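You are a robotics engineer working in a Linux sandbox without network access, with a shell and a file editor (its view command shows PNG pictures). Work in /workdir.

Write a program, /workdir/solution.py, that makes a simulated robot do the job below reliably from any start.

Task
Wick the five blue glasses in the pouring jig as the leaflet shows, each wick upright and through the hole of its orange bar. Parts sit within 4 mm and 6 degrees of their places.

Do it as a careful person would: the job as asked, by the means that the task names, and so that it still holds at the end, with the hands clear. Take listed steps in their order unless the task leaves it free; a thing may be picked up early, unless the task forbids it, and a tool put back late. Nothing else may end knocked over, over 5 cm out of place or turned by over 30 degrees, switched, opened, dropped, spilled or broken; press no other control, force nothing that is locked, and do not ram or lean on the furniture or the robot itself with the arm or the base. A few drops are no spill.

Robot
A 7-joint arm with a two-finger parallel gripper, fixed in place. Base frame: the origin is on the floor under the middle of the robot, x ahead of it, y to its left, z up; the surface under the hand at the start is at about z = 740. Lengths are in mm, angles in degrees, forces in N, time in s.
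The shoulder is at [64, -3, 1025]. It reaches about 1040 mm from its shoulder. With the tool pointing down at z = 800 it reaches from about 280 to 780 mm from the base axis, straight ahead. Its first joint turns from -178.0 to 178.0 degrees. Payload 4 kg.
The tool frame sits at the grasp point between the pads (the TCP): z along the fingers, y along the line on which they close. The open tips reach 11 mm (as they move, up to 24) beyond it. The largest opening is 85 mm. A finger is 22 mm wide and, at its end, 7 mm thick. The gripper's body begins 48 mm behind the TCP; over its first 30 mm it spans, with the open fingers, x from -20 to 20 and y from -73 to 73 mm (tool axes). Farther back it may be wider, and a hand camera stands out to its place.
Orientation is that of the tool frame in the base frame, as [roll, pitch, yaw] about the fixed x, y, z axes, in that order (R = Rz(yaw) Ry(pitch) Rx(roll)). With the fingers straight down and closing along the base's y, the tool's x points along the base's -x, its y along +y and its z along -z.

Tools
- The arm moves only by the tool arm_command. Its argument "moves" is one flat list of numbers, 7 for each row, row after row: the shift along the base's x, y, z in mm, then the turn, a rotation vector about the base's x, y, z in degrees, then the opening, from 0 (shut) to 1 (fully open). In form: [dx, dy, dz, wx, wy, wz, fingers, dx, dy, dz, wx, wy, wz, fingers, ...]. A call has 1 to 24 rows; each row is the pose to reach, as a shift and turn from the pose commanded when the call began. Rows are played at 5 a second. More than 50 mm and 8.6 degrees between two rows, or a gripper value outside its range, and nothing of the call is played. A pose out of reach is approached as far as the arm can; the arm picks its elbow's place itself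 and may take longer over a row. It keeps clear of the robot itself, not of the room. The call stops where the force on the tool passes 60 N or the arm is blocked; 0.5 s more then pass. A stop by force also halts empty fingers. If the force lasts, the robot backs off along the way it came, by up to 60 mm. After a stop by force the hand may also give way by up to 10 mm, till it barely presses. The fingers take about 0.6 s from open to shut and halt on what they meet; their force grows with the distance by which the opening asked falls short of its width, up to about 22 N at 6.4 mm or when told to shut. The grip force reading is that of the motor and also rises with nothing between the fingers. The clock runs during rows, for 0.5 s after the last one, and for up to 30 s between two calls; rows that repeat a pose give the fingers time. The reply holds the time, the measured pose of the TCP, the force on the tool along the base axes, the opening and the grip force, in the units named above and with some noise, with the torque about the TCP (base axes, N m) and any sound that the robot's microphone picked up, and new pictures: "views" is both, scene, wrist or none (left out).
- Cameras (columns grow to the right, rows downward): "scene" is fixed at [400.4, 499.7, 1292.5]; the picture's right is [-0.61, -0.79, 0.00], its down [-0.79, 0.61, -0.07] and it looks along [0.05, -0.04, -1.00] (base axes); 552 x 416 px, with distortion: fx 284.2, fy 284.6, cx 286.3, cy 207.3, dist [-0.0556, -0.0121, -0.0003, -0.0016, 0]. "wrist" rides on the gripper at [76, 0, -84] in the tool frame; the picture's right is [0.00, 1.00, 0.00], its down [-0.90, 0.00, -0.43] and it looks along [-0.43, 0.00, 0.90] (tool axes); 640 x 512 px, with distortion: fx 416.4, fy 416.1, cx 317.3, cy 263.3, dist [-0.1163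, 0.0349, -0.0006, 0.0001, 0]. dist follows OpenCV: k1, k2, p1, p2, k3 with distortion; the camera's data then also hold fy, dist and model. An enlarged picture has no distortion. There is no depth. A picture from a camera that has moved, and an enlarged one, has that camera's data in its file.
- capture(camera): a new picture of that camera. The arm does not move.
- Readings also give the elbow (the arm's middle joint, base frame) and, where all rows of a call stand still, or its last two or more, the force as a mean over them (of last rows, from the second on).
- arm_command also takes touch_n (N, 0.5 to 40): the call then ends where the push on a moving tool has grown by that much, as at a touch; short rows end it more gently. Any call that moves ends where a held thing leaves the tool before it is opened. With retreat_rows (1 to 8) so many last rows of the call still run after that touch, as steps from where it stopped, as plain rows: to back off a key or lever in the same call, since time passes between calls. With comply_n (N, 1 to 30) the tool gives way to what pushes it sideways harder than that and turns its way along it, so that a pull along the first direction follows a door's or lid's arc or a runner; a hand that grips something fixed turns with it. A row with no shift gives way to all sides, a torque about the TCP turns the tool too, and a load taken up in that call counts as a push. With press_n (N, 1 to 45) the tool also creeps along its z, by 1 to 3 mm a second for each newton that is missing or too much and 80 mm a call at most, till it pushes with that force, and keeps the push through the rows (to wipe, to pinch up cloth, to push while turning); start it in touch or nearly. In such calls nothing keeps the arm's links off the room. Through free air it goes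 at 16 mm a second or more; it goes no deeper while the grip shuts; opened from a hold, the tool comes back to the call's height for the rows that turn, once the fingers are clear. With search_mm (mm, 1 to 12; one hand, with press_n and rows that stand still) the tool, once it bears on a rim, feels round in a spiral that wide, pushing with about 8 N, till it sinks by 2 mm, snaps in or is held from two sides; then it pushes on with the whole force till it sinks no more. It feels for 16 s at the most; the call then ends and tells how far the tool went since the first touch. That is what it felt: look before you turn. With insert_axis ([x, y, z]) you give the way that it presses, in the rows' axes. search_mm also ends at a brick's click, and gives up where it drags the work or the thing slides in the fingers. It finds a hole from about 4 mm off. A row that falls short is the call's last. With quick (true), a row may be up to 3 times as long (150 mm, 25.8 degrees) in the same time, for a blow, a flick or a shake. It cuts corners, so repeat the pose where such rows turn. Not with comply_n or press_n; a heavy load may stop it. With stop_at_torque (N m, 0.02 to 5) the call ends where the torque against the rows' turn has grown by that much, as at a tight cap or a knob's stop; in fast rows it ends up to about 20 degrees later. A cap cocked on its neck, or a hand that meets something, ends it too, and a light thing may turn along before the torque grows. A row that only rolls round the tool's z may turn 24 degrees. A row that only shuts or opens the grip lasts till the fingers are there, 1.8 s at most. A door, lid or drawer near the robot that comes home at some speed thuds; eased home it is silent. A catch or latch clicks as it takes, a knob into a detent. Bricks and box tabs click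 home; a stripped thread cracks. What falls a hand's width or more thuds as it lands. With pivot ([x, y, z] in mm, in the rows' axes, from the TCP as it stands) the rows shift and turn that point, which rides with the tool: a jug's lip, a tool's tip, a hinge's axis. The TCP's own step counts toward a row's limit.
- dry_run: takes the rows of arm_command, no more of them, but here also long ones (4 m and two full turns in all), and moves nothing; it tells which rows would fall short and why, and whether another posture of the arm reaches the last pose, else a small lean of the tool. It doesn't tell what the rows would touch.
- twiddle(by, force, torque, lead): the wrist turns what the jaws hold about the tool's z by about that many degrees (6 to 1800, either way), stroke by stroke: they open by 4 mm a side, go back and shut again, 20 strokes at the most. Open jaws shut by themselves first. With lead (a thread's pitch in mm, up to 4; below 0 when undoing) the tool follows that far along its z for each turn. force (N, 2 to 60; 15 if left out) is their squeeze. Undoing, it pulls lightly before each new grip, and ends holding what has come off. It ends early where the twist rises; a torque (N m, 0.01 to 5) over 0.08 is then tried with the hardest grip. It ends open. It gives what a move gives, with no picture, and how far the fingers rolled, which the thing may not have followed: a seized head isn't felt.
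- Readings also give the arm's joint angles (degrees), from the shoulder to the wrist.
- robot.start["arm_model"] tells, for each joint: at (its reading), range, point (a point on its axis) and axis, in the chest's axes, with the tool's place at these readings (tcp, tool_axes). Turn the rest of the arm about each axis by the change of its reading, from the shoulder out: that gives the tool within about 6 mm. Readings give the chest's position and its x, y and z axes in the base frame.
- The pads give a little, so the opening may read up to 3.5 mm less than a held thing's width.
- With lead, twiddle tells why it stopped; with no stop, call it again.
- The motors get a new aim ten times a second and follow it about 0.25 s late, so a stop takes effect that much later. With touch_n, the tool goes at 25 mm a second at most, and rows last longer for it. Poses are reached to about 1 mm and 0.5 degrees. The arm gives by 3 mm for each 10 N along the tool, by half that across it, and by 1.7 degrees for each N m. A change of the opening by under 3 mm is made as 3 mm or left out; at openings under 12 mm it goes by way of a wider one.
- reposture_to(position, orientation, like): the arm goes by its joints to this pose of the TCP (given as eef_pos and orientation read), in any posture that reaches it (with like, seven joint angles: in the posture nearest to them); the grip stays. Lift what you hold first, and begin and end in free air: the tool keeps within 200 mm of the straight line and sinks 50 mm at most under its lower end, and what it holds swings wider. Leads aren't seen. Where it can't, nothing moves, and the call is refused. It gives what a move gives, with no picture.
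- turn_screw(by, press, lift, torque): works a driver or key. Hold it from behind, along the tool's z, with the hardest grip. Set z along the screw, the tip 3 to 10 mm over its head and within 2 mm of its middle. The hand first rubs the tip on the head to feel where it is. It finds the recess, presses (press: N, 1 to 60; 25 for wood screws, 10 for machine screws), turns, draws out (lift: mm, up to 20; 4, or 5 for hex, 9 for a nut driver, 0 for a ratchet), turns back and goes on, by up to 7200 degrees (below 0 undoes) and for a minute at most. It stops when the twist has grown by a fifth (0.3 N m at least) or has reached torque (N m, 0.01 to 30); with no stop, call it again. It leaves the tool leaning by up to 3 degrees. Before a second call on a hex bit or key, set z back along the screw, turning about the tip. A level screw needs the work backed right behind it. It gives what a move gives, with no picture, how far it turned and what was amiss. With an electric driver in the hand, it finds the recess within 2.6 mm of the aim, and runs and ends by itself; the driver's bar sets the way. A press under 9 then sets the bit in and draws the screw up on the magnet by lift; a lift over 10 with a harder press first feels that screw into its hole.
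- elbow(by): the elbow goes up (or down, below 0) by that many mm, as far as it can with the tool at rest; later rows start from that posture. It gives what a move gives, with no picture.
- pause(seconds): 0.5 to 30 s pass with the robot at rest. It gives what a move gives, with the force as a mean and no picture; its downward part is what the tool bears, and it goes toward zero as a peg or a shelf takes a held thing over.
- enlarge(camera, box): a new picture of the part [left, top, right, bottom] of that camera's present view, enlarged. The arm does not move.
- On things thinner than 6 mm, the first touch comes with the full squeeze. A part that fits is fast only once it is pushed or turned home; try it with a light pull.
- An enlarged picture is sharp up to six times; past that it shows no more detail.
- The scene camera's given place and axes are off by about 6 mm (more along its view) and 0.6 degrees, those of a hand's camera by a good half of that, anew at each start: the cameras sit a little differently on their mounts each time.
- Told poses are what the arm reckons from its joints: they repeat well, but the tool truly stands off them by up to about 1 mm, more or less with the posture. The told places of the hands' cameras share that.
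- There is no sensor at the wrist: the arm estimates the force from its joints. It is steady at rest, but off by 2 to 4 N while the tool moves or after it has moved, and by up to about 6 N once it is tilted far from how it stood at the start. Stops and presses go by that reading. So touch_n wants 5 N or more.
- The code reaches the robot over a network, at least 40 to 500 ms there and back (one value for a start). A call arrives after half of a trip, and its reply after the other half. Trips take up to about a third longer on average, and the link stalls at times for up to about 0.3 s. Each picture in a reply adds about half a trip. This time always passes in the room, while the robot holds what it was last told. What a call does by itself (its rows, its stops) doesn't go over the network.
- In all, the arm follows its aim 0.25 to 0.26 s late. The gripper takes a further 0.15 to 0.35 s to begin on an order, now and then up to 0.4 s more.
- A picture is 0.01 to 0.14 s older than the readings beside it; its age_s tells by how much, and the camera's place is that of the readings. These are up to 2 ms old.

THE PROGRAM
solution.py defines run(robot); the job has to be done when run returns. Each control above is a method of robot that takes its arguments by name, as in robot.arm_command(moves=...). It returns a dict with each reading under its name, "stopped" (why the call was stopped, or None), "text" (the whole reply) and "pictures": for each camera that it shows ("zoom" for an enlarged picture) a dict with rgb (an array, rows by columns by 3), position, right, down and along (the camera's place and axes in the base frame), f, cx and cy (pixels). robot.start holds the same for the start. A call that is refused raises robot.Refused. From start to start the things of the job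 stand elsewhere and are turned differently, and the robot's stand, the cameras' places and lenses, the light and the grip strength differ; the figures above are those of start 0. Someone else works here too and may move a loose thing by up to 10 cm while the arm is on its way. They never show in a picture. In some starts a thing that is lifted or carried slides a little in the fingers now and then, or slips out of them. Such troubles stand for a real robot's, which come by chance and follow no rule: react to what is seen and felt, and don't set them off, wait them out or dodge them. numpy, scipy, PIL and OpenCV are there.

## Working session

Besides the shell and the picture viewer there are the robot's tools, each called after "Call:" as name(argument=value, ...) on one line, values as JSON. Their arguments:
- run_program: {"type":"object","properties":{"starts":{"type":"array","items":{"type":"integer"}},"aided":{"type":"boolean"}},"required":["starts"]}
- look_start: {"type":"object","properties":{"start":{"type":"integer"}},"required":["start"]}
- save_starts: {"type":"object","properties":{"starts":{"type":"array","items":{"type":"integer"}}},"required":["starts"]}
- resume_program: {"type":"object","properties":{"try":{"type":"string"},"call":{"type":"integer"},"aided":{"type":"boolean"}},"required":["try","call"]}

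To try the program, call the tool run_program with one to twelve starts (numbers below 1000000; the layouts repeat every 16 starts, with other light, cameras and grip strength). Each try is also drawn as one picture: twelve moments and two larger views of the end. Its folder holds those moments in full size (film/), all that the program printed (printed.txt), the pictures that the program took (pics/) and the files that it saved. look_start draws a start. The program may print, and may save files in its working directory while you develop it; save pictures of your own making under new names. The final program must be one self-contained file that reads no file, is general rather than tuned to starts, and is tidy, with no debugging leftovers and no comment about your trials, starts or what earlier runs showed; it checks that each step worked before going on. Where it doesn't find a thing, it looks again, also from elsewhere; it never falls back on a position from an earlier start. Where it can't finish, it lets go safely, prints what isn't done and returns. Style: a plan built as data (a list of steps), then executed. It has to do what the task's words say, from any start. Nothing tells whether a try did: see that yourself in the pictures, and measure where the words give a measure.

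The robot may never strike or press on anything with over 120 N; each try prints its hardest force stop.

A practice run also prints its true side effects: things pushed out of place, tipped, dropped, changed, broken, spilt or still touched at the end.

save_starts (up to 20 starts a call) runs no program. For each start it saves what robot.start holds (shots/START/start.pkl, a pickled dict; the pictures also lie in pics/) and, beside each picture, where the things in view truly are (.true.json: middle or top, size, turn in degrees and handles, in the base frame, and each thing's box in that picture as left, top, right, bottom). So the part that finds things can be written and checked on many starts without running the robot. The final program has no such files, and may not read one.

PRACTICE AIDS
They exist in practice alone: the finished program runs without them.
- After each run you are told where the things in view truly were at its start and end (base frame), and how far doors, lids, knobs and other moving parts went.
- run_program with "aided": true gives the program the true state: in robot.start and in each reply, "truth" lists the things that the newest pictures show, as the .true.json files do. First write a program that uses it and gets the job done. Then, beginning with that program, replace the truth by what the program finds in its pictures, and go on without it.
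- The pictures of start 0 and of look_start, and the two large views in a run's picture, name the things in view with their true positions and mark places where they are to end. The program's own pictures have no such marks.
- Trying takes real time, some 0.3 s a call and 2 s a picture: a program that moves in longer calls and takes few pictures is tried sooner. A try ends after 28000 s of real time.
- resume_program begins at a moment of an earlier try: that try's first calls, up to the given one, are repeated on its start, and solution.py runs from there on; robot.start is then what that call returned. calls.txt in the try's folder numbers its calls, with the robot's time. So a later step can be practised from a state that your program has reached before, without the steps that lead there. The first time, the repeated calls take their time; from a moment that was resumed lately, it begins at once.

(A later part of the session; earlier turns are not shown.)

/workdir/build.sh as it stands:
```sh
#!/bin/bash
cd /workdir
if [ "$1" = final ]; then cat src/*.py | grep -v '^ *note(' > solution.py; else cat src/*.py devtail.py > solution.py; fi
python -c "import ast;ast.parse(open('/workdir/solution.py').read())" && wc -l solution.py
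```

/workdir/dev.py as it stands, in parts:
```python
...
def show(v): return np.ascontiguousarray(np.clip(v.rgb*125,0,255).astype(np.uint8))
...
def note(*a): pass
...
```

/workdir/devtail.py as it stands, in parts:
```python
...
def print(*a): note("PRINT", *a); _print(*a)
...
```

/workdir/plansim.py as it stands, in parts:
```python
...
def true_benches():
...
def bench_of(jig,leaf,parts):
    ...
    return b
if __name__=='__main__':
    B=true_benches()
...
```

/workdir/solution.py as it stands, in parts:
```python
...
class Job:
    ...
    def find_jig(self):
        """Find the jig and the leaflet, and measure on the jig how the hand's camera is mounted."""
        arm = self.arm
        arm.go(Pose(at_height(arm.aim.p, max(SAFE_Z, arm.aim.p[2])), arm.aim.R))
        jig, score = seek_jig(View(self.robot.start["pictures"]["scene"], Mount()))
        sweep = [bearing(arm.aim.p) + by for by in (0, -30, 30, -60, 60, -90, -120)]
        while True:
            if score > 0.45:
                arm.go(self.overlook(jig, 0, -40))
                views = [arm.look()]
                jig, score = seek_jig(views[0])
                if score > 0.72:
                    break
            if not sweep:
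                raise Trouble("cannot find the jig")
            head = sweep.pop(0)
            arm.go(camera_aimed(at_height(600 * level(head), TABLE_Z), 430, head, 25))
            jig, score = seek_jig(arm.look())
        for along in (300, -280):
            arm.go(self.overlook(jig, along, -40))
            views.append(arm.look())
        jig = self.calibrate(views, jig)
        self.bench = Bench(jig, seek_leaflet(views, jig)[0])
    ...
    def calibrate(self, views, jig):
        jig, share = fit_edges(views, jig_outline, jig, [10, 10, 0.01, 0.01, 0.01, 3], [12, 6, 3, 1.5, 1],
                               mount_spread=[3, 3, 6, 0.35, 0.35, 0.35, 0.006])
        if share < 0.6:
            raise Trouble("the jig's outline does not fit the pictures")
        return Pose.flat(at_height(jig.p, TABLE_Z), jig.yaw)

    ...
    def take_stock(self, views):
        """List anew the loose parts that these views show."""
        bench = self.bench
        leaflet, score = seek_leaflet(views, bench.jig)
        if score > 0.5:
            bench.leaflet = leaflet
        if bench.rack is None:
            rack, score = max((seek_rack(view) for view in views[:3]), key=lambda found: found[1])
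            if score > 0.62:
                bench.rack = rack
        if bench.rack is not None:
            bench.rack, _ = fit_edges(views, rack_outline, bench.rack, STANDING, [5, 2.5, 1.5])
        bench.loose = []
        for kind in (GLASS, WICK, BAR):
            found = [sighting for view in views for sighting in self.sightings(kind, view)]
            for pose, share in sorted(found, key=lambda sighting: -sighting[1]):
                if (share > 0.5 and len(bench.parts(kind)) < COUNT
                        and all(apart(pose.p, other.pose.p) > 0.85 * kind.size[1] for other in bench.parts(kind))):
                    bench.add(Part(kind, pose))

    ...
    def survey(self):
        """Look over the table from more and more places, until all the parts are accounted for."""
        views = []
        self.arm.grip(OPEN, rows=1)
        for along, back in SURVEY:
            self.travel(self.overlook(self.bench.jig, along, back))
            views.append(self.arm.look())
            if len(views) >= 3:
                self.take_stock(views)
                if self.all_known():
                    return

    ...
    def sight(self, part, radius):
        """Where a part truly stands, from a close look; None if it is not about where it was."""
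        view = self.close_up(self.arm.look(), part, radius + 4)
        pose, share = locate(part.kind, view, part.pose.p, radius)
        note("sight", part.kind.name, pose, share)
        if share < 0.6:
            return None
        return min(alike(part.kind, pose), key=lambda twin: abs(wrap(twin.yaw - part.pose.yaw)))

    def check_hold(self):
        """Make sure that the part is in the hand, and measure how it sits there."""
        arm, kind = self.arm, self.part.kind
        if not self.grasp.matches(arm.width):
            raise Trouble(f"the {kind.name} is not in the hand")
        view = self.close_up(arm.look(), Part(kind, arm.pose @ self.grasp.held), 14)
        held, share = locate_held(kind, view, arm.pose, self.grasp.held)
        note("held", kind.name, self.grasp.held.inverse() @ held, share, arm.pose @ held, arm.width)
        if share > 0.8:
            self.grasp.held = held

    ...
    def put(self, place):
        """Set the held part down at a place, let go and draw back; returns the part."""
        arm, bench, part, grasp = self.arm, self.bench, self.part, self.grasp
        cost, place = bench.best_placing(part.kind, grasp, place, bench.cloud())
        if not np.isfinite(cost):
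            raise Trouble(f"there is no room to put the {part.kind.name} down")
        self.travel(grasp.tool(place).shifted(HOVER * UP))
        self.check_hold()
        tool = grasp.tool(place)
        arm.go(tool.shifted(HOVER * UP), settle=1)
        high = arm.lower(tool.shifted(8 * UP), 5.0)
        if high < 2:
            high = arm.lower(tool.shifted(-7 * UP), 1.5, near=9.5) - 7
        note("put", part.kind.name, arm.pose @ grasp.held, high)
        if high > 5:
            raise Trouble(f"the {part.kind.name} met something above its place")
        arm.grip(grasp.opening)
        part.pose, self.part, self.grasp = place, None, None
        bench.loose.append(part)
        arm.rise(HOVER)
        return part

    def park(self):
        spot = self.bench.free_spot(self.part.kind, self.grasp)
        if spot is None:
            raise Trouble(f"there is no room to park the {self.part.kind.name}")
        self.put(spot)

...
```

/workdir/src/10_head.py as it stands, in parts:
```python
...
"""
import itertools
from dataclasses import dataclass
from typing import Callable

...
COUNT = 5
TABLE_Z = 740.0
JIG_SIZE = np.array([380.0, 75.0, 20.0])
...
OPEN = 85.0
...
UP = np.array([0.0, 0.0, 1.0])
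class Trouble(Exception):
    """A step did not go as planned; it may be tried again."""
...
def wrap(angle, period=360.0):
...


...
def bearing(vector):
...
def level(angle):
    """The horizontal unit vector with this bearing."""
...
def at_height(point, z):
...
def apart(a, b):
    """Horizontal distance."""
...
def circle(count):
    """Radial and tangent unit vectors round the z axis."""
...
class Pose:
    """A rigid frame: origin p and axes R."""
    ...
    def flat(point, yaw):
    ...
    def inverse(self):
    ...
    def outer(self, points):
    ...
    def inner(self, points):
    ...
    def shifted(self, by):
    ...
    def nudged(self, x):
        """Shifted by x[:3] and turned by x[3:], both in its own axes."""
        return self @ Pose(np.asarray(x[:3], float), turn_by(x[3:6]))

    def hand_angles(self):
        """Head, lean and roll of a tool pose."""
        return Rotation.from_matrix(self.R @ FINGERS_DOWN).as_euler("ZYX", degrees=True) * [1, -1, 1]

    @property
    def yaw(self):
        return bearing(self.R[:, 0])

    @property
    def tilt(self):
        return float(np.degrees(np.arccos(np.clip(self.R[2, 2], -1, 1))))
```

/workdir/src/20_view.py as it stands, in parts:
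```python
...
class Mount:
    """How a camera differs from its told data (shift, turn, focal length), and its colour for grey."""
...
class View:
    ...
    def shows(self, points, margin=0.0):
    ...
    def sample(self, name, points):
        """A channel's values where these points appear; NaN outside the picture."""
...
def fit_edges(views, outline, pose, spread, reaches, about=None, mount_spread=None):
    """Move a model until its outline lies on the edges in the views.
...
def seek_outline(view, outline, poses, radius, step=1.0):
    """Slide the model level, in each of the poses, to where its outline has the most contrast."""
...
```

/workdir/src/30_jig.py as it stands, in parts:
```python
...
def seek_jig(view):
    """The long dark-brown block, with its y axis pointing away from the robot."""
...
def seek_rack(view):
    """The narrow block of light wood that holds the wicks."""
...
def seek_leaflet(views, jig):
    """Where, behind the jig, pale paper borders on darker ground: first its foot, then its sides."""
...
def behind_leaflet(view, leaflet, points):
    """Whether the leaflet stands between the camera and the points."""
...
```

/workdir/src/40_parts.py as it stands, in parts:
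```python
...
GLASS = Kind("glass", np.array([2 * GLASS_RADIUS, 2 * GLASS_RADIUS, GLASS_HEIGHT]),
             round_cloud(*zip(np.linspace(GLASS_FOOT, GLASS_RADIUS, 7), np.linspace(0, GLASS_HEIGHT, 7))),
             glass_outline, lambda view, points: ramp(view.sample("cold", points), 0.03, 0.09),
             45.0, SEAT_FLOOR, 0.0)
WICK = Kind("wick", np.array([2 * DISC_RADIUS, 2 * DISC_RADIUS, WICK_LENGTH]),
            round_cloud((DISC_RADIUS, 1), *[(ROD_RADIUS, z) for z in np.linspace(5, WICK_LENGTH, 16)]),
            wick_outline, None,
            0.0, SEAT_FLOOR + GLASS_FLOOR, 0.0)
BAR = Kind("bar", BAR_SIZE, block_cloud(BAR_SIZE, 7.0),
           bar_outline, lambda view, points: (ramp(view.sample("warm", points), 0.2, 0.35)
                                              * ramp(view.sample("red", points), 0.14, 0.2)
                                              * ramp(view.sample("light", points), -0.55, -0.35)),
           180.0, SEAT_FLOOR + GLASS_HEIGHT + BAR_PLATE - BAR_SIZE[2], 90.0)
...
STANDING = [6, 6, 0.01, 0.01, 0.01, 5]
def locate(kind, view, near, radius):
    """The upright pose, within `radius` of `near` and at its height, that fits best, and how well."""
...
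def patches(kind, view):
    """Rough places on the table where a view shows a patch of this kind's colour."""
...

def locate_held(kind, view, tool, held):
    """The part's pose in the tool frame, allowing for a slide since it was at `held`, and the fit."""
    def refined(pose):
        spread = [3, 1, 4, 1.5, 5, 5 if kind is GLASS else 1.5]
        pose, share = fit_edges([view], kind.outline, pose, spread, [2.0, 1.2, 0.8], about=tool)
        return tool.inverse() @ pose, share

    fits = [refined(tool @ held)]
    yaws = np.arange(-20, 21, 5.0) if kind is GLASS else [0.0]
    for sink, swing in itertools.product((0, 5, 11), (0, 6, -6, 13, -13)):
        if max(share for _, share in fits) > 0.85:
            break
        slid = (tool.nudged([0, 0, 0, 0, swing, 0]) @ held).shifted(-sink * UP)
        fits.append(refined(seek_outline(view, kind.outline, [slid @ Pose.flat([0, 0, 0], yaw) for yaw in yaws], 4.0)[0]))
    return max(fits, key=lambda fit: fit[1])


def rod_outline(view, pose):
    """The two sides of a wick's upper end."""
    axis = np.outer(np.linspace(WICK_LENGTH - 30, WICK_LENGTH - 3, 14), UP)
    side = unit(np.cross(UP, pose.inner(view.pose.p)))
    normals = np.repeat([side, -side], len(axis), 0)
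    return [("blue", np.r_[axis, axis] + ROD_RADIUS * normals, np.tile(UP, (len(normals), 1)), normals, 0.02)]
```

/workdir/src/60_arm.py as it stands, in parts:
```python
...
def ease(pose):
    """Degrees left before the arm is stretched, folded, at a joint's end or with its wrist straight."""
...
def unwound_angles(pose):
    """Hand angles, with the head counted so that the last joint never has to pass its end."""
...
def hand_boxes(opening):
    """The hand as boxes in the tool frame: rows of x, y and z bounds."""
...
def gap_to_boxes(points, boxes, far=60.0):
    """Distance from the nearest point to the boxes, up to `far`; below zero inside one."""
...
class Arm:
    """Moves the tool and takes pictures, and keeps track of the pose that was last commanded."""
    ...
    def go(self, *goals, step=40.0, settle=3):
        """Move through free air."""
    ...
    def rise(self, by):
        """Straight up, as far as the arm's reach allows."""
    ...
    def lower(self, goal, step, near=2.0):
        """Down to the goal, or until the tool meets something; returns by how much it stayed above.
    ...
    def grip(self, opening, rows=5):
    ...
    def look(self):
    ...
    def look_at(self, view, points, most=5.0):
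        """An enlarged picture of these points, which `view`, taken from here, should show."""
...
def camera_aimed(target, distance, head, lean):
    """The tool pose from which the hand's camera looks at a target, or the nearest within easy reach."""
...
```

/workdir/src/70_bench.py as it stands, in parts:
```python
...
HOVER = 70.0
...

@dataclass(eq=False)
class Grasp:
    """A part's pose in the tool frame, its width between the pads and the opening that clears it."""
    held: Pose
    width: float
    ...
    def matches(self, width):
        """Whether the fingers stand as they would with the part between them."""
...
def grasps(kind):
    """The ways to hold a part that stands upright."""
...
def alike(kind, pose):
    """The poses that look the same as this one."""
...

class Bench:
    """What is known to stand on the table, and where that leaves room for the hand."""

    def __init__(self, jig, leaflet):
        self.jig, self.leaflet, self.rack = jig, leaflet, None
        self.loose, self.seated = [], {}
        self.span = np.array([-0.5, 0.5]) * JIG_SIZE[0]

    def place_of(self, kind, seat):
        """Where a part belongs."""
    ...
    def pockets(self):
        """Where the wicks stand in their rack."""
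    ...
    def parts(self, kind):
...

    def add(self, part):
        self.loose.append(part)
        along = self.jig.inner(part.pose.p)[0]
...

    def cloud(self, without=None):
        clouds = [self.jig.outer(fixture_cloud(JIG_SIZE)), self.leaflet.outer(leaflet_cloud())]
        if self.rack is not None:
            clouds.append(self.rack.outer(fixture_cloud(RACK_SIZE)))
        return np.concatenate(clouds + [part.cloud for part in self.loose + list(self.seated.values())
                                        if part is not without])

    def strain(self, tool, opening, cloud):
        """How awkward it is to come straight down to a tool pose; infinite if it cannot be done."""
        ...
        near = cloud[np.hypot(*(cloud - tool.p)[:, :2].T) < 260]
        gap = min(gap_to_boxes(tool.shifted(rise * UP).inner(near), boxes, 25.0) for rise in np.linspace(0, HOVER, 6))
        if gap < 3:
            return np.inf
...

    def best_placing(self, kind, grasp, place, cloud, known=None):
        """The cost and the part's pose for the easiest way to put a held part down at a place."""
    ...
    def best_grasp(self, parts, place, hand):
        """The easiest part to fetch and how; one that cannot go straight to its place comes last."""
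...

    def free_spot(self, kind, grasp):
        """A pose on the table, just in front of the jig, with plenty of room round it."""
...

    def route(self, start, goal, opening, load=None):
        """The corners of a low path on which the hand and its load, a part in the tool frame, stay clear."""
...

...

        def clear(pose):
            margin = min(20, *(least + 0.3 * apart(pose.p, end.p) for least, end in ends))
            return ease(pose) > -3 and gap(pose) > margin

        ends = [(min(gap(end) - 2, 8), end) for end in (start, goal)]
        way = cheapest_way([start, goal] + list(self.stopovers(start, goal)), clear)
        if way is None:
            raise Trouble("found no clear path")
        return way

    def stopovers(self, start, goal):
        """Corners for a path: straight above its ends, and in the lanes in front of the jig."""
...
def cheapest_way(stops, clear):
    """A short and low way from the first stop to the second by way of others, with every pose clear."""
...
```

```bash
cd /workdir && python - <<'E'
def sub(p,a,b):
    s=open(p).read(); assert s.count(a)==1,(p,a,s.count(a)); open(p,'w').write(s.replace(a,b))
sub('src/10_head.py',"import itertools\n","import itertools\nfrom collections import Counter\n")
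sub('src/10_head.py','''    @property
    def yaw(self):''','''    def angle_to(self, other):
        """The angle between the two z axes."""
        return float(np.degrees(np.arccos(np.clip(self.R[:, 2] @ other.R[:, 2], -1, 1))))

    @property
    def yaw(self):''')
s=open('src/40_parts.py').read()
i,j=s.index("def locate_held"),s.index("def rod_outline")
s=s[:i]+'''def locate_held(kind, view, tool, held):
    """The part's pose in the tool frame, allowing for a slide since it was at `held`, and the fit."""
    def refined(pose, spread=(3, 1, 4, 1.5, 5, 1.5)):
        spread = np.r_[spread[:5], 5 if kind is GLASS else spread[5]]
        pose, share = fit_edges([view], kind.outline, pose, spread, [2.0, 1.2, 0.8], about=tool)
        return tool.inverse() @ pose, share

    fits = [refined(tool @ held)]
    yaws = np.arange(-20, 21, 5.0) if kind is GLASS else [0.0]
    for sink, swing in itertools.product((0, 5, 11, 18), (0, 6, -6, 13, -13)):
        if max(share for _, share in fits) > 0.85:
            break
        slid = (tool.nudged([0, 0, 0, 0, swing, 0]) @ held).shifted(-sink * UP)
        twins = [slid @ Pose.flat([0, 0, 0], yaw) for yaw in yaws]
        fits.append(refined(seek_outline(view, kind.outline, twins, 4.0)[0]))
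    best, still = max(fits, key=lambda fit: fit[1]), refined(tool @ held, (0.3, 0.3, 0.3, 0.05, 0.05, 0.3))
    # A small tilt is hard to tell from noise, so it counts only where the part would not fit without it.
    return still if still[1] > best[1] - 0.06 and still[0].angle_to(best[0]) < 3 else best


def on_table(view, point):
    """Whether the grey table top shows round this point."""
    ring = at_height(point, TABLE_Z) + np.concatenate([radius * circle(24)[0] for radius in (30, 45)])
    return np.mean((np.abs(view.sample("warm", ring)) < 0.06) & (view.sample("light", ring) > -0.6)) > 0.2


'''+s[j:]
open('src/40_parts.py','w').write(s)

sub('src/70_bench.py','''class Bench:
''','''def nearest_alike(kind, pose, to):
    return min(alike(kind, pose), key=lambda twin: abs(wrap((to.inverse() @ twin).yaw)))


class Bench:
''') 
s=open('src/70_bench.py').read()
i,j=s.index("    def free_spot"),s.index("    def route")
s=s[:i]+'''    def within_reach(self, part):
        """Whether a part can be fetched, straight for its place, even when the jig is full."""
        full = [Part(kind, self.place_of(kind, seat)).cloud for kind in KINDS for seat in range(COUNT)]
        cloud = np.concatenate([self.cloud(only_fixed=True)] + full)
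        return any(np.isfinite(self.strain(grasp.tool(part.pose), grasp.opening, cloud))
                   for grasp in grasps(part.kind) if grasp.fits_jig)

    def free_spot(self, kind, grasp, near):
        """A roomy place on the table, in front of the jig, where a held part can be taken anew."""
        cloud, options = self.cloud(), []
        for along, back in itertools.product(range(-330, 331, 30), (-80, -105, -130, -155)):
            spot = self.jig.outer([along, back, 3.0])
            room = np.hypot(*(cloud - spot)[:, :2].T).min() - kind.size[0] / 2
            if room > 3 and self.span[0] < along < self.span[1]:
                options.append((200 / min(room, 45) + apart(spot, near) / 150, spot))
        for _, spot in sorted(options, key=lambda option: option[0]):
            yaws = np.arange(0, max(kind.symmetry, 1), 22.5)
            ways = [self.best_placing(kind, grasp, Pose.flat(spot, yaw), cloud) for yaw in yaws]
            for cost, pose in sorted(ways, key=lambda way: way[0]):
                if cost < 12 and self.within_reach(Part(kind, pose.shifted(-3.0 * UP))):
                    return pose
        return None

'''+s[j:]
s=s.replace('''    def cloud(self, without=None):
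''','''    def cloud(self, without=None, only_fixed=False):
''').replace('''        return np.concatenate(clouds + [part.cloud for part in self.loose + list(self.seated.values())
                                        if part is not without])''','''        parts = [] if only_fixed else self.loose + list(self.seated.values())
        return np.concatenate(clouds + [part.cloud for part in parts if part is not without])''')
open('src/70_bench.py','w').write(s)
sub('src/40_parts.py','''

@dataclass(eq=False)
class Part:''','''KINDS = (GLASS, WICK, BAR)


@dataclass(eq=False)
class Part:''')
E
cat > src/80_job.py <<'E'


# ---------------------------------------------------------------- the job

SAFE_Z = TABLE_Z + 322
SURVEY = ((-280, -40), (0, -40), (300, -40), (-380, -120), (380, -120), (-170, -130), (170, -130),
          (-330, 90), (330, 90))
SHIFT_ALLOWED, TURN_ALLOWED = 2.5, 3.0


class Job:
    """The things that the plan's steps ask of the robot. A step that is already done does nothing."""

    def __init__(self, robot):
        self.arm = Arm(robot)
        self.bench = None
        self.part = self.grasp = None
        self.checked = set()

    # -------- moving

    def travel(self, goal):
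        load = self.part and Part(self.part.kind, self.grasp.held)
        way = self.bench.route(self.arm.aim, goal, self.arm.opening, load)
        self.arm.go(*way, step=30.0 if load else 42.0)

    def close_up(self, part, slack):
        view = self.arm.look()
        return self.arm.look_at(view, np.concatenate([part.cloud + slack * way for way in circle(4)[0]]))

    @staticmethod
    def overlook(jig, along, back):
        return camera_aimed(jig.outer([along, back, 0]), 430, jig.yaw + 90, 25)

    # -------- finding the jig

    def find_jig(self):
        """Find the jig and the leaflet, and measure on the jig how the hand's camera is mounted."""
        if self.bench is not None:
            return
        arm = self.arm
        jig, views = self.sweep_for_jig()
        for along in (300, -280):
            arm.go(self.overlook(jig, along, -40))
            views.append(arm.look())
        jig = self.calibrate(views, jig)
        self.bench = Bench(jig, seek_leaflet(views, jig)[0])
        self.take_stock(views)
        for along, head in ((-130, 180), (130, 0)):
            self.travel(camera_aimed(jig.outer([along, -10, JIG_SIZE[2]]), 235, jig.yaw + head, 0))
            views.append(arm.look())
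        self.bench.jig = self.calibrate(views, jig)
        note("mount", arm.mount.error.round(4).tolist(), self.bench.jig)
        self.take_stock(views)

    def sweep_for_jig(self):
        """Look round from high up until the jig shows, and once more from straight in front of it."""
        def glance(pose):
            arm.go(pose)
            arm.mount = Mount()
            view = arm.look()
            return (*seek_jig(view), view)

        arm = self.arm
        arm.go(Pose(at_height(arm.aim.p, max(SAFE_Z, arm.aim.p[2])), arm.aim.R))
        first = bearing(arm.aim.p)
        for head in sorted(np.arange(-90, 91, 22.5), key=lambda head: abs(head - 0.6 * first)):
            jig, score, view = glance(camera_aimed(at_height(630 * level(head), TABLE_Z), 430, head, 25))
            for _ in range(2):
                if score > 0.45 and ease(self.overlook(jig, 0, -40)) > 0:
                    aimed_at = jig.p
                    jig, score, view = glance(self.overlook(jig, 0, -40))
                    if score > 0.72 and apart(jig.p, aimed_at) < 80:
                        return jig, [view]
        raise Trouble("cannot find the jig")

    @staticmethod
    def calibrate(views, jig):
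        jig, share = fit_edges(views, jig_outline, jig, [10, 10, 0.01, 0.01, 0.01, 3], [12, 6, 3, 1.5, 1],
                               mount_spread=[3, 3, 6, 0.35, 0.35, 0.35, 0.006])
        if share < 0.6:
            raise Trouble("the jig's outline does not fit the pictures")
        return Pose.flat(at_height(jig.p, TABLE_Z), jig.yaw)

    # -------- finding the parts

    def take_stock(self, views):
        """List anew the loose parts that these views show."""
        bench = self.bench
        leaflet, score = seek_leaflet(views, bench.jig)
        if score > 0.5:
            bench.leaflet = leaflet
        if bench.rack is None:
            rack, score = max((seek_rack(view) for view in views), key=lambda found: found[1])
            if score > 0.62:
                bench.rack = rack
        if bench.rack is not None:
            bench.rack, _ = fit_edges(views, rack_outline, bench.rack, STANDING, [5, 2.5, 1.5])
        bench.loose = []
        for kind in KINDS:
            found = [sighting for view in views for sighting in self.sightings(kind, view)]
            for pose, share in sorted(found, key=lambda sighting: -sighting[1]):
                if (share > 0.55 and self.missing(kind) > 0
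                        and all(apart(pose.p, other.pose.p) > 0.85 * kind.size[1] for other in bench.parts(kind))):
                    bench.add(Part(kind, pose))

    def sightings(self, kind, view):
        bench = self.bench
        if kind is WICK:
            spots = [] if bench.rack is None else bench.pockets()
            return [locate(kind, view, spot, 4) for spot in spots if view.shows(spot, 12)]
        found = [locate(kind, view, at_height(spot, TABLE_Z), 28) for spot in patches(kind, view)
                 if not behind_leaflet(view, bench.leaflet, spot)]
        return [(pose, share) for pose, share in found
                if np.any(np.abs(bench.jig.inner(pose.p)[:2]) > JIG_SIZE[:2] / 2 + 5) and on_table(view, pose.p)]

    def missing(self, kind):
        return COUNT - len(self.bench.parts(kind)) - (self.part is not None and self.part.kind is kind)

    def survey(self):
        """Look over the table from more and more places, until all the parts are accounted for."""
        views = []
        self.arm.grip(OPEN, rows=1)
        for along, back in SURVEY:
            self.travel(self.overlook(self.bench.jig, along, back))
            views.append(self.arm.look())
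            if len(views) >= 3:
                self.take_stock(views)
                if not any(map(self.missing, KINDS)):
                    return

    def find_parts(self):
        if self.part is None and any(map(self.missing, KINDS)):
            self.survey()

    def sight(self, part, radius):
        """Where a part truly stands, from a close look; None if it is not about where it was."""
        pose, share = locate(part.kind, self.close_up(part, radius + 4), part.pose.p, radius)
        note("sight", part.kind.name, pose, share)
        return nearest_alike(part.kind, pose, part.pose) if share > 0.6 else None

    # -------- handling

    def take(self, parts, place):
        """Close the fingers on the handiest of these parts."""
        arm, bench = self.arm, self.bench
        for _ in range(3):
            part, grasp = bench.best_grasp(parts, place, arm.aim)
            if part is None:
                raise Trouble("no part for this step is within reach")
            arm.opening = grasp.opening
            self.travel(grasp.tool(part.pose).shifted(HOVER * UP))
            before, pose = part.pose, self.sight(part, 12)
            if pose is None:
                raise Trouble(f"the {part.kind.name} is not where it was seen")
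            part.pose = pose
            if apart(pose.p, before.p) < 6 and abs(wrap(pose.yaw - before.yaw)) < 8:
                break
        tool = grasp.tool(part.pose)
        arm.go(tool.shifted(HOVER * UP), settle=0)
        if arm.lower(tool, 5.0) > 2:
            raise Trouble(f"the fingers met something on the way to a {part.kind.name}")
        arm.grip(0 if part.kind is WICK else grasp.width - 10)
        note("grip", part.kind.name, arm.pose, arm.width)
        if not grasp.matches(arm.width):
            arm.grip(grasp.opening)
            raise Trouble(f"the fingers did not close on the {part.kind.name}")
        bench.forget(part)
        self.part, self.grasp = part, grasp

    def fetch(self, parts, place):
        self.take(parts, place)
        self.arm.rise(HOVER)
        self.check_hold()

    def check_hold(self):
        """Make sure that the part is in the hand, and measure how it sits there."""
        arm, kind = self.arm, self.part.kind
        if not self.grasp.matches(arm.width):
            raise Trouble(f"the {kind.name} is not in the hand")
        view = self.close_up(Part(kind, arm.pose @ self.grasp.held), 14)
        held, share = locate_held(kind, view, arm.pose, self.grasp.held)
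        note("held", kind.name, self.grasp.held.inverse() @ held, share, arm.pose @ held, arm.width)
        if share > 0.8:
            self.grasp.held = held

    def put(self, place):
        """Carry the held part to a place and set it down there; returns the part."""
        arm, bench, grasp = self.arm, self.bench, self.grasp
        cost, place = bench.best_placing(self.part.kind, grasp, place, bench.cloud())
        if not np.isfinite(cost):
            raise Trouble(f"there is no room to put the {self.part.kind.name} down")
        self.travel(grasp.tool(place).shifted(HOVER * UP))
        self.check_hold()
        arm.go(grasp.tool(place).shifted(HOVER * UP), settle=1)
        if arm.lower(grasp.tool(place).shifted(8 * UP), 5.0) > 2:
            raise Trouble(f"the {self.part.kind.name} met something above its place")
        return self.set_down(place)

    def set_down(self, place):
        """Lower the held part the last bit until it bears, let go and draw back; returns the part."""
        arm, part, grasp = self.arm, self.part, self.grasp
        high = arm.lower(grasp.tool(place).shifted(-9 * UP), 1.5, near=11.5) - 9
        note("put", part.kind.name, arm.pose @ grasp.held, high)
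        if high > 4:
            raise Trouble(f"the {part.kind.name} met something above its place")
        arm.grip(grasp.opening)
        part.pose, self.part, self.grasp = place, None, None
        self.bench.add(part)
        arm.rise(HOVER)
        return part

    def park(self):
        """Stand the held part on the table, so that it can be taken in another way."""
        spot = self.bench.free_spot(self.part.kind, self.grasp, self.arm.aim.p)
        if spot is None:
            raise Trouble(f"there is no room to park the {self.part.kind.name}")
        part = self.put(spot)
        part.pose = Pose(at_height(part.pose.p, TABLE_Z), part.pose.R)

    def make_room(self):
        """Move any bar that the glasses and wicks would later shut in."""
        bench = self.bench
        for part in bench.loose_ones(BAR) if self.part is None and not bench.seated else ():
            if not bench.within_reach(part):
                self.fetch([part], part.pose)
                self.park()

    def seat(self, kind, seat):
        """Bring a part to its place at one of the jig's seats, and see that it sits right."""
        bench, place = self.bench, self.bench.place_of(kind, seat)
        if (kind, seat) not in bench.seated:
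            for _ in range(3):
                if self.part is None:
                    self.fetch(bench.loose_ones(kind), place)
                if self.can_place(kind, place):
                    break
                self.park()
            else:
                raise Trouble(f"found no hold by which the {kind.name} goes to its place")
            bench.settle(self.put(place), seat)
        for _ in range(3):
            if (kind, seat) in self.checked or self.inspect(kind, seat):
                self.checked.add((kind, seat))
                return
            self.adjust(kind, seat)
        raise Trouble(f"the {kind.name} does not stay in the middle of its place")

    def can_place(self, kind, place):
        return (self.part.kind is kind and self.grasp.fits_jig
                and np.isfinite(self.bench.best_placing(kind, self.grasp, place, self.bench.cloud())[0]))

    def inspect(self, kind, seat):
        """Measure a seated part; returns whether it is close enough to its place."""
        bench, place, part = self.bench, self.bench.place_of(kind, seat), self.bench.seated[kind, seat]
        heads = sorted((bench.jig.yaw, bench.jig.yaw + 180), key=lambda head: abs(wrap(head - self.arm.aim.hand_angles()[0])))
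        for head in heads:
            self.travel(camera_aimed(bench.place_of(WICK, seat).p, 270, head, 12))
            view = self.close_up(Part(GLASS, bench.place_of(GLASS, seat)), 25)
            pose, share = locate(kind, view, place.p, 10)
            rod = fit_edges([view], rod_outline, bench.place_of(WICK, seat), [2, 2, 0.01, 1.5, 1.5, 0.01], [3, 1.2])
            note("inspect", kind.name, place.inverse() @ pose, share, place.inverse() @ rod[0], rod[1])
            if share > 0.8 and (kind is GLASS or rod[1] > 0.6):
                part.pose = nearest_alike(kind, pose, place)
                turned = abs(wrap(part.pose.yaw - place.yaw)) if kind.symmetry else 0.0
                return apart(pose.p, place.p) < SHIFT_ALLOWED and turned < TURN_ALLOWED
        bench.forget(part)
        raise Trouble(f"the {kind.name} does not sit in its place")

    def adjust(self, kind, seat):
        """Ease a seated part over to the middle of its place."""
        place, part = self.bench.place_of(kind, seat), self.bench.seated[kind, seat]
        note("ADJUST", kind.name, seat)
        self.take([part], place)
        place = nearest_alike(kind, place, part.pose)
        self.arm.go(self.arm.aim.shifted(4 * UP), self.grasp.tool(place).shifted(4 * UP))
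        self.bench.settle(self.set_down(place), seat)

    # -------- mishaps and the end

    def recover(self):
        """Get the hand up into free air after a mishap, and find out how things stand."""
        arm = self.arm
        arm.grip(arm.opening, rows=3)
        if self.part is not None and not self.grasp.matches(arm.width):
            self.part = self.grasp = None
        if arm.aim.p[2] < TABLE_Z + 160:
            arm.rise(HOVER)
        if self.part is not None:
            self.check_hold()
        elif self.bench is not None:
            self.survey()

    def let_go(self):
        """Put down what the hand holds: on a free spot, or failing that right where it is."""
        if self.part is not None:
            try:
                self.park()
            except Trouble:
                self.arm.lower(Pose(at_height(self.arm.aim.p, TABLE_Z), self.arm.aim.R), 3.0)
                self.arm.grip(self.grasp.opening)
                self.part = self.grasp = None
                self.arm.rise(HOVER)

    def withdraw(self):
        """End with the hand well above the work."""
        if self.bench is not None:
            self.travel(self.overlook(self.bench.jig, 0, -100))
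E
cat > src/90_run.py <<'E'


# ---------------------------------------------------------------- the plan

@dataclass(frozen=True)
class Step:
    title: str
    action: Callable
    arguments: tuple = ()
    tries: int = 5


PLAN = [
    Step("find the jig", Job.find_jig, tries=2),
    Step("find the parts", Job.find_parts),
    Step("make room round the jig", Job.make_room),
    *[Step(f"{kind.name} at seat {seat + 1}", Job.seat, (kind, seat))
      for kind in KINDS for seat in reversed(range(COUNT))],
    Step("take the hand away", Job.withdraw),
]


def work_through(job, mishaps):
    """Do the plan's steps in order, from the top again after a mishap; returns the steps left undone."""
    failures, step = Counter(), PLAN[0]
    while True:
        try:
            if failures:
                job.recover()
            for step in PLAN:
                step.action(job, *step.arguments)
            return []
        except mishaps as mishap:
            print(f"{step.title}: {mishap}")
            failures[step] += 1
            if failures[step] >= step.tries:
                return [later for later in PLAN[PLAN.index(step):] if later.arguments not in job.checked]


def run(robot):
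    job, mishaps = Job(robot), (Trouble, robot.Refused)
    undone = work_through(job, mishaps)
    if not undone:
        print("Done.")
        return
    for action in (job.let_go, job.withdraw):
        try:
            action()
        except mishaps as mishap:
            print(f"while giving up: {mishap}")
    print("Not done:", "; ".join(step.title for step in undone))
E
python - <<'E'
def sub(p,a,b):
    s=open(p).read(); assert s.count(a)==1,(p,a,s.count(a)); open(p,'w').write(s.replace(a,b))
sub('/workdir/src/70_bench.py','''    def add(self, part):''','''    def loose_ones(self, kind):
        return [part for part in self.loose if part.kind is kind]

    def forget(self, part):
        self.loose = [other for other in self.loose if other is not part]
        self.seated = {key: other for key, other in self.seated.items() if other is not part}

    def settle(self, part, seat):
        self.forget(part)
        self.seated[part.kind, seat] = part

    def add(self, part):''')
E
cat > t25.py <<'E'
from plansim import *
B=true_benches()
def sim(b,verbose=False):
    hand=Job.overlook(b.jig,0,-40); ev=[]
    def fetch(parts,place):
        nonlocal hand
        part,g=b.best_grasp(parts,place,hand)
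        if part is None: raise Trouble('unreachable '+str([b.jig.inner(p.pose.p).round().tolist() for p in parts]))
        t=g.tool(part.pose).shifted(HOVER*UP); b.route(hand,t,g.opening); hand=t; b.forget(part); return part,g
    def put(part,g,place):
        nonlocal hand
        c,pl=b.best_placing(part.kind,g,place,b.cloud()); t=g.tool(pl).shifted(HOVER*UP); b.route(hand,t,g.opening,Part(part.kind,g.held)); hand=t; part.pose=pl; b.add(part)
    def park(part,g):
        sp=b.free_spot(part.kind,g,hand.p)
        if sp is None: raise Trouble('no spot')
        put(part,g,sp); part.pose=Pose(at_height(part.pose.p,740),part.pose.R); ev.append('park%s'%b.jig.inner(part.pose.p)[:2].round())
    try:
        for part in b.loose_ones(BAR):
            if not b.within_reach(part): ev.append('early%s'%b.jig.inner(part.pose.p)[:2].round()); park(*fetch([part],part.pose))
        for kind in KINDS:
            for seat in reversed(range(5)):
                place=b.place_of(kind,seat)
                for _ in range(3):
                    part,g=fetch(b.loose_ones(kind),place)
                    if g.fits_jig and np.isfinite(b.best_placing(kind,g,place,b.cloud())[0]): break
                    park(part,g)
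                else: raise Trouble('no hold')
                put(part,g,place); b.settle(part,seat)
                head=min((b.jig.yaw,b.jig.yaw+180),key=lambda h:abs(wrap(h-hand.hand_angles()[0])))
                t=camera_aimed(b.place_of(WICK,seat).p,270,head,12); b.route(hand,t,g.opening); hand=t
    except Trouble as e: ev.append('FAIL %s'%e)
    return ev
if __name__=='__main__':
    for s in map(int,sys.argv[1:]):
        t0=time.time(); print(s,sim(bench_of(*B[s])),round(time.time()-t0),flush=True)
E
(python t25.py 0 1 2 3 4 5 6 7 > o1.txt 2>&1 &) ; python t25.py 8 9 10 11 12 13 14 15; sleep 20; cat o1.txt
```

```text
8 ['early[-145.  -93.]', 'park[ 180. -155.]', 'early[347. 151.]', 'FAIL unreachable [[347.0, 151.0, 0.0]]'] 2
9 ['early[-127.  -82.]', 'park[  90. -130.]'] 21
10 ['early[231.  28.]', 'park[ 120. -155.]'] 28
11 [] 28
12 [] 28
13 ['early[126. -78.]', 'park[  90. -130.]'] 19
14 ['early[  83. -100.]', 'park[  60. -155.]', 'FAIL found no clear path'] 26
15 ['park[  90. -130.]'] 31
0 [] 27
1 [] 31
2 [] 27
3 ['early[227. 109.]', 'FAIL unreachable [[227.0, 109.0, 0.0]]'] 0
4 [] 29
5 [] 27
6 ['early[-168.  -59.]', 'park[ 210. -155.]', 'early[  1. -77.]', 'park[   0. -130.]'] 25
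7 ['park[  60. -130.]'] 30
```

```bash
cd /workdir && python - <<'E'
def sub(p,a,b):
    s=open(p).read(); assert s.count(a)==1,(p,a,s.count(a)); open(p,'w').write(s.replace(a,b))
sub('src/70_bench.py','''    def within_reach(self, part):
        """Whether a part can be fetched, straight for its place, even when the jig is full."""''','''    def within_reach(self, part, straight=False):
        """Whether a part can be fetched, if asked straight for its place, even when the jig is full."""''')
sub('src/70_bench.py',"if grasp.fits_jig)","if grasp.fits_jig or not straight)")
sub('src/70_bench.py',"pose.shifted(-3.0 * UP))):","pose.shifted(-3.0 * UP)), straight=True):")
sub('src/80_job.py',"            if not bench.within_reach(part):","            if not bench.within_reach(part) and bench.best_grasp([part], part.pose, self.arm.aim)[0]:")
sub('t25.py',"if not b.within_reach(part):","if not b.within_reach(part) and b.best_grasp([part],part.pose,hand)[0]:")
sub('t25.py',"    except Trouble as e: ev.append('FAIL %s'%e)","""    except Trouble as e:
        ev.append('FAIL %s'%e); tb=e.__traceback__
        while tb.tb_next: tb=tb.tb_next
        L=tb.tb_frame.f_locals
        if 'goal' in L: ev.append([(b.jig.inner(q.p).round().tolist(),unwound_angles(q).round().tolist(),round(ease(q)),round(L['gap'](q))) for q in (L['start'],L['goal'])]+[L['opening'],L['load'] and L['load'].kind.name])""")
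E
cat > t26.py <<'E'
from t25 import *
def random_bench(seed):
    g=np.random.default_rng(seed); jig=B[g.integers(16)][0]; _,leaf,parts=B[g.integers(16)]
    b=bench_of(jig,leaf,[(n,p) for n,p in parts if n=='wick'])
    for n,p in parts:
        for _ in range(0 if n=='wick' else 300):
            q=Part(K[n],jig@Pose.flat(p.p+np.r_[g.normal(0,30,2),0],g.uniform(0,360))); u,v,_=jig.inner(q.pose.p)
            c=b.cloud()[:,:2]; from scipy.spatial import cKDTree
            if cKDTree(c).query(q.cloud[:,:2])[0].min()>12 and abs(u)<420 and -185<v<170 and np.hypot(*q.pose.p[:2])<950 and not(abs(u-leaf.p[0])<230 and v>leaf.p[1]) and not (abs(u)<190 and abs(v)<40): b.add(q); break
    return b
if __name__=='__main__':
  for s in range(*map(int,sys.argv[1:])):
    b=random_bench(s); n=len(b.loose)
    if n==15: print(s,b.jig.p[:2].round(),sim(b),flush=True)
E
(python t25.py 3 6 8 9 10 13 14 > o1.txt 2>&1; python t26.py 100 112 >> o1.txt 2>&1 ) & timeout 570 python t26.py 0 18; cat o1.txt
```

```text
0 [597. 343.] ['park[  30. -130.]', 'park[ 180. -130.]']
1 [527. 414.] ['park[ -30. -130.]', 'park[-150. -130.]', 'FAIL unreachable [[298.0, 156.0, 0.0]]']
3 [527. 414.] ['park[ 150. -130.]']
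4 [527. 343.] []
5 [527. 343.] ['park[ 180. -130.]']
6 [527. 414.] ['FAIL unreachable [[335.0, 170.0, 0.0]]']
7 [597. 272.] []
8 [527. 343.] []
9 [562. 237.] ['park[ 120. -130.]']
10 [527. 414.] []
11 [491. 379.] ['park[ 180. -130.]']
12 [633. 237.] ['park[ 180. -130.]']
13 [562. 308.] ['park[ 120. -130.]']
14 [491. 379.] []
15 [562. 308.] ['park[ 180. -130.]']
16 [562. 379.] []
17 [527. 343.] []
3 ['park[ 180. -130.]'] 24
6 ['early[-168.  -59.]', 'park[ 210. -155.]', 'park[   0. -130.]'] 26
8 ['park[-150. -130.]', 'park[ 180. -130.]'] 24
9 ['park[-120. -130.]'] 21
10 ['park[ 180. -130.]'] 27
13 ['park[ 120. -130.]'] 20
14 ['FAIL found no clear path', [([5.0, 0.0, 178.0], [-45.0, 12.0, -0.0], 44, 25), ([-283.0, 141.0, 89.0], [60.0, 10.0, 0.0], 28, 10), 85.0, None]] 24
100 [527. 414.] ['park[ 120. -130.]']
101 [456. 343.] []
102 [527. 414.] ['FAIL unreachable [[251.0, 110.0, 0.0]]']
103 [562. 379.] ['early[-63. -65.]', 'park[ -60. -105.]']
104 [527. 343.] []
105 [456. 343.] ['park[  30. -130.]']
106 [562. 379.] []
107 [597. 202.] ['park[ 180. -130.]']
108 [491. 379.] []
```

```bash
cd /workdir && python - <<'E'
def sub(p,a,b):
    s=open(p).read(); assert s.count(a)==1,(p,a,s.count(a)); open(p,'w').write(s.replace(a,b))
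sub('src/70_bench.py',"margin = min(20, *(","margin = min(room, *(")
sub('src/70_bench.py','''        way = cheapest_way([start, goal] + list(self.stopovers(start, goal)), clear)
        if way is None:
            raise Trouble("found no clear path")
        return way
''','''        for room in (20, 7):
            way = cheapest_way([start, goal] + list(self.stopovers(start, goal)), clear)
            if way is not None:
                return way
        raise Trouble("found no clear path")
''')
E
pkill -f t26.py; python t25.py 14; ./build.sh; cat > fin.py <<'E'
"""judge runs from the last true places that the logged pictures showed"""
import sys,glob,json,numpy as np,os
print([os.path.basename(f) for f in glob.glob(glob.glob(f'/workdir/runs/{sys.argv[1]}*')[0]+'/*')])
E
python fin.py 012
```

```text
14 ['FAIL found no clear path', [([5.0, 0.0, 178.0], [-45.0, 12.0, -0.0], 44, 25), ([-283.0, 141.0, 89.0], [60.0, 10.0, 0.0], 28, 10), 85.0, None]] 28
1445 solution.py
['film', 'calls.txt', 'solution.py', 'notes.txt', 'printed.txt', 'pics', 'truth.log', 'film.png']
```

```bash
cd /workdir && cat > t27.py <<'E'
from t25 import *
b=bench_of(*B[14]); b.loose=[p for p in b.loose if p.kind is BAR and b.jig.inner(p.pose.p)[1]>100]
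for k in KINDS[:2]:
    for q in range(5): b.seated[k,q]=Part(k,b.place_of(k,q))
goal=Pose.hand(b.jig.outer([-283,141,89]),60,10); cloud=b.cloud(); bx=hand_boxes(85)
for z in range(0,300,30): t=goal.shifted(z*UP); print(z,round(gap_to_boxes(t.inner(cloud),bx,25)),round(ease(t)),end=' | ')
print()
for v in range(0,240,20): t=goal.shifted(-v*b.jig.R[:,1]); print(v,round(gap_to_boxes(t.inner(cloud),bx,25)),round(ease(t)),end=' | ')
E
python t27.py
```

```text
0 10 28 | 30 2 25 | 60 -1 22 | 90 -7 18 | 120 -7 13 | 150 -4 5 | 180 9 -9 | 210 17 -90 | 240 25 -90 | 270 25 -90 | 
0 10 28 | 20 -6 35 | 40 -6 40 | 60 -1 37 | 80 4 34 | 100 20 31 | 120 25 28 | 140 25 26 | 160 25 23 | 180 25 21 | 200 25 19 | 220 25 17 | 
```

```bash
cd /workdir && python - <<'E'
def sub(p,a,b):
    s=open(p).read(); assert s.count(a)==1,(p,a,s.count(a)); open(p,'w').write(s.replace(a,b))
sub('src/70_bench.py',"""        gap = min(gap_to_boxes(tool.shifted(rise * UP).inner(near), boxes, 25.0) for rise in np.linspace(0, HOVER, 6))
""","""        rises = (0, 14, 28, 42, 56, 70, 100, 135, 170)
        gap = min(gap_to_boxes(tool.shifted(rise * UP).inner(near), boxes, 25.0) for rise in rises)
""")
E
(python t25.py 14 1 3 > o1.txt &) ; python t25.py 8 9 10; sleep 8; cat o1.txt; ./build.sh
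```

```text
8 ['park[-150. -130.]', 'park[ 180. -130.]'] 30
9 ['park[-120. -130.]'] 24
10 ['park[ 180. -130.]'] 31
14 ['park[  90. -130.]', 'FAIL unreachable [[-284.0, 142.0, 0.0]]'] 29
1 [] 33
3 ['park[ 180. -130.]'] 28
1446 solution.py
```

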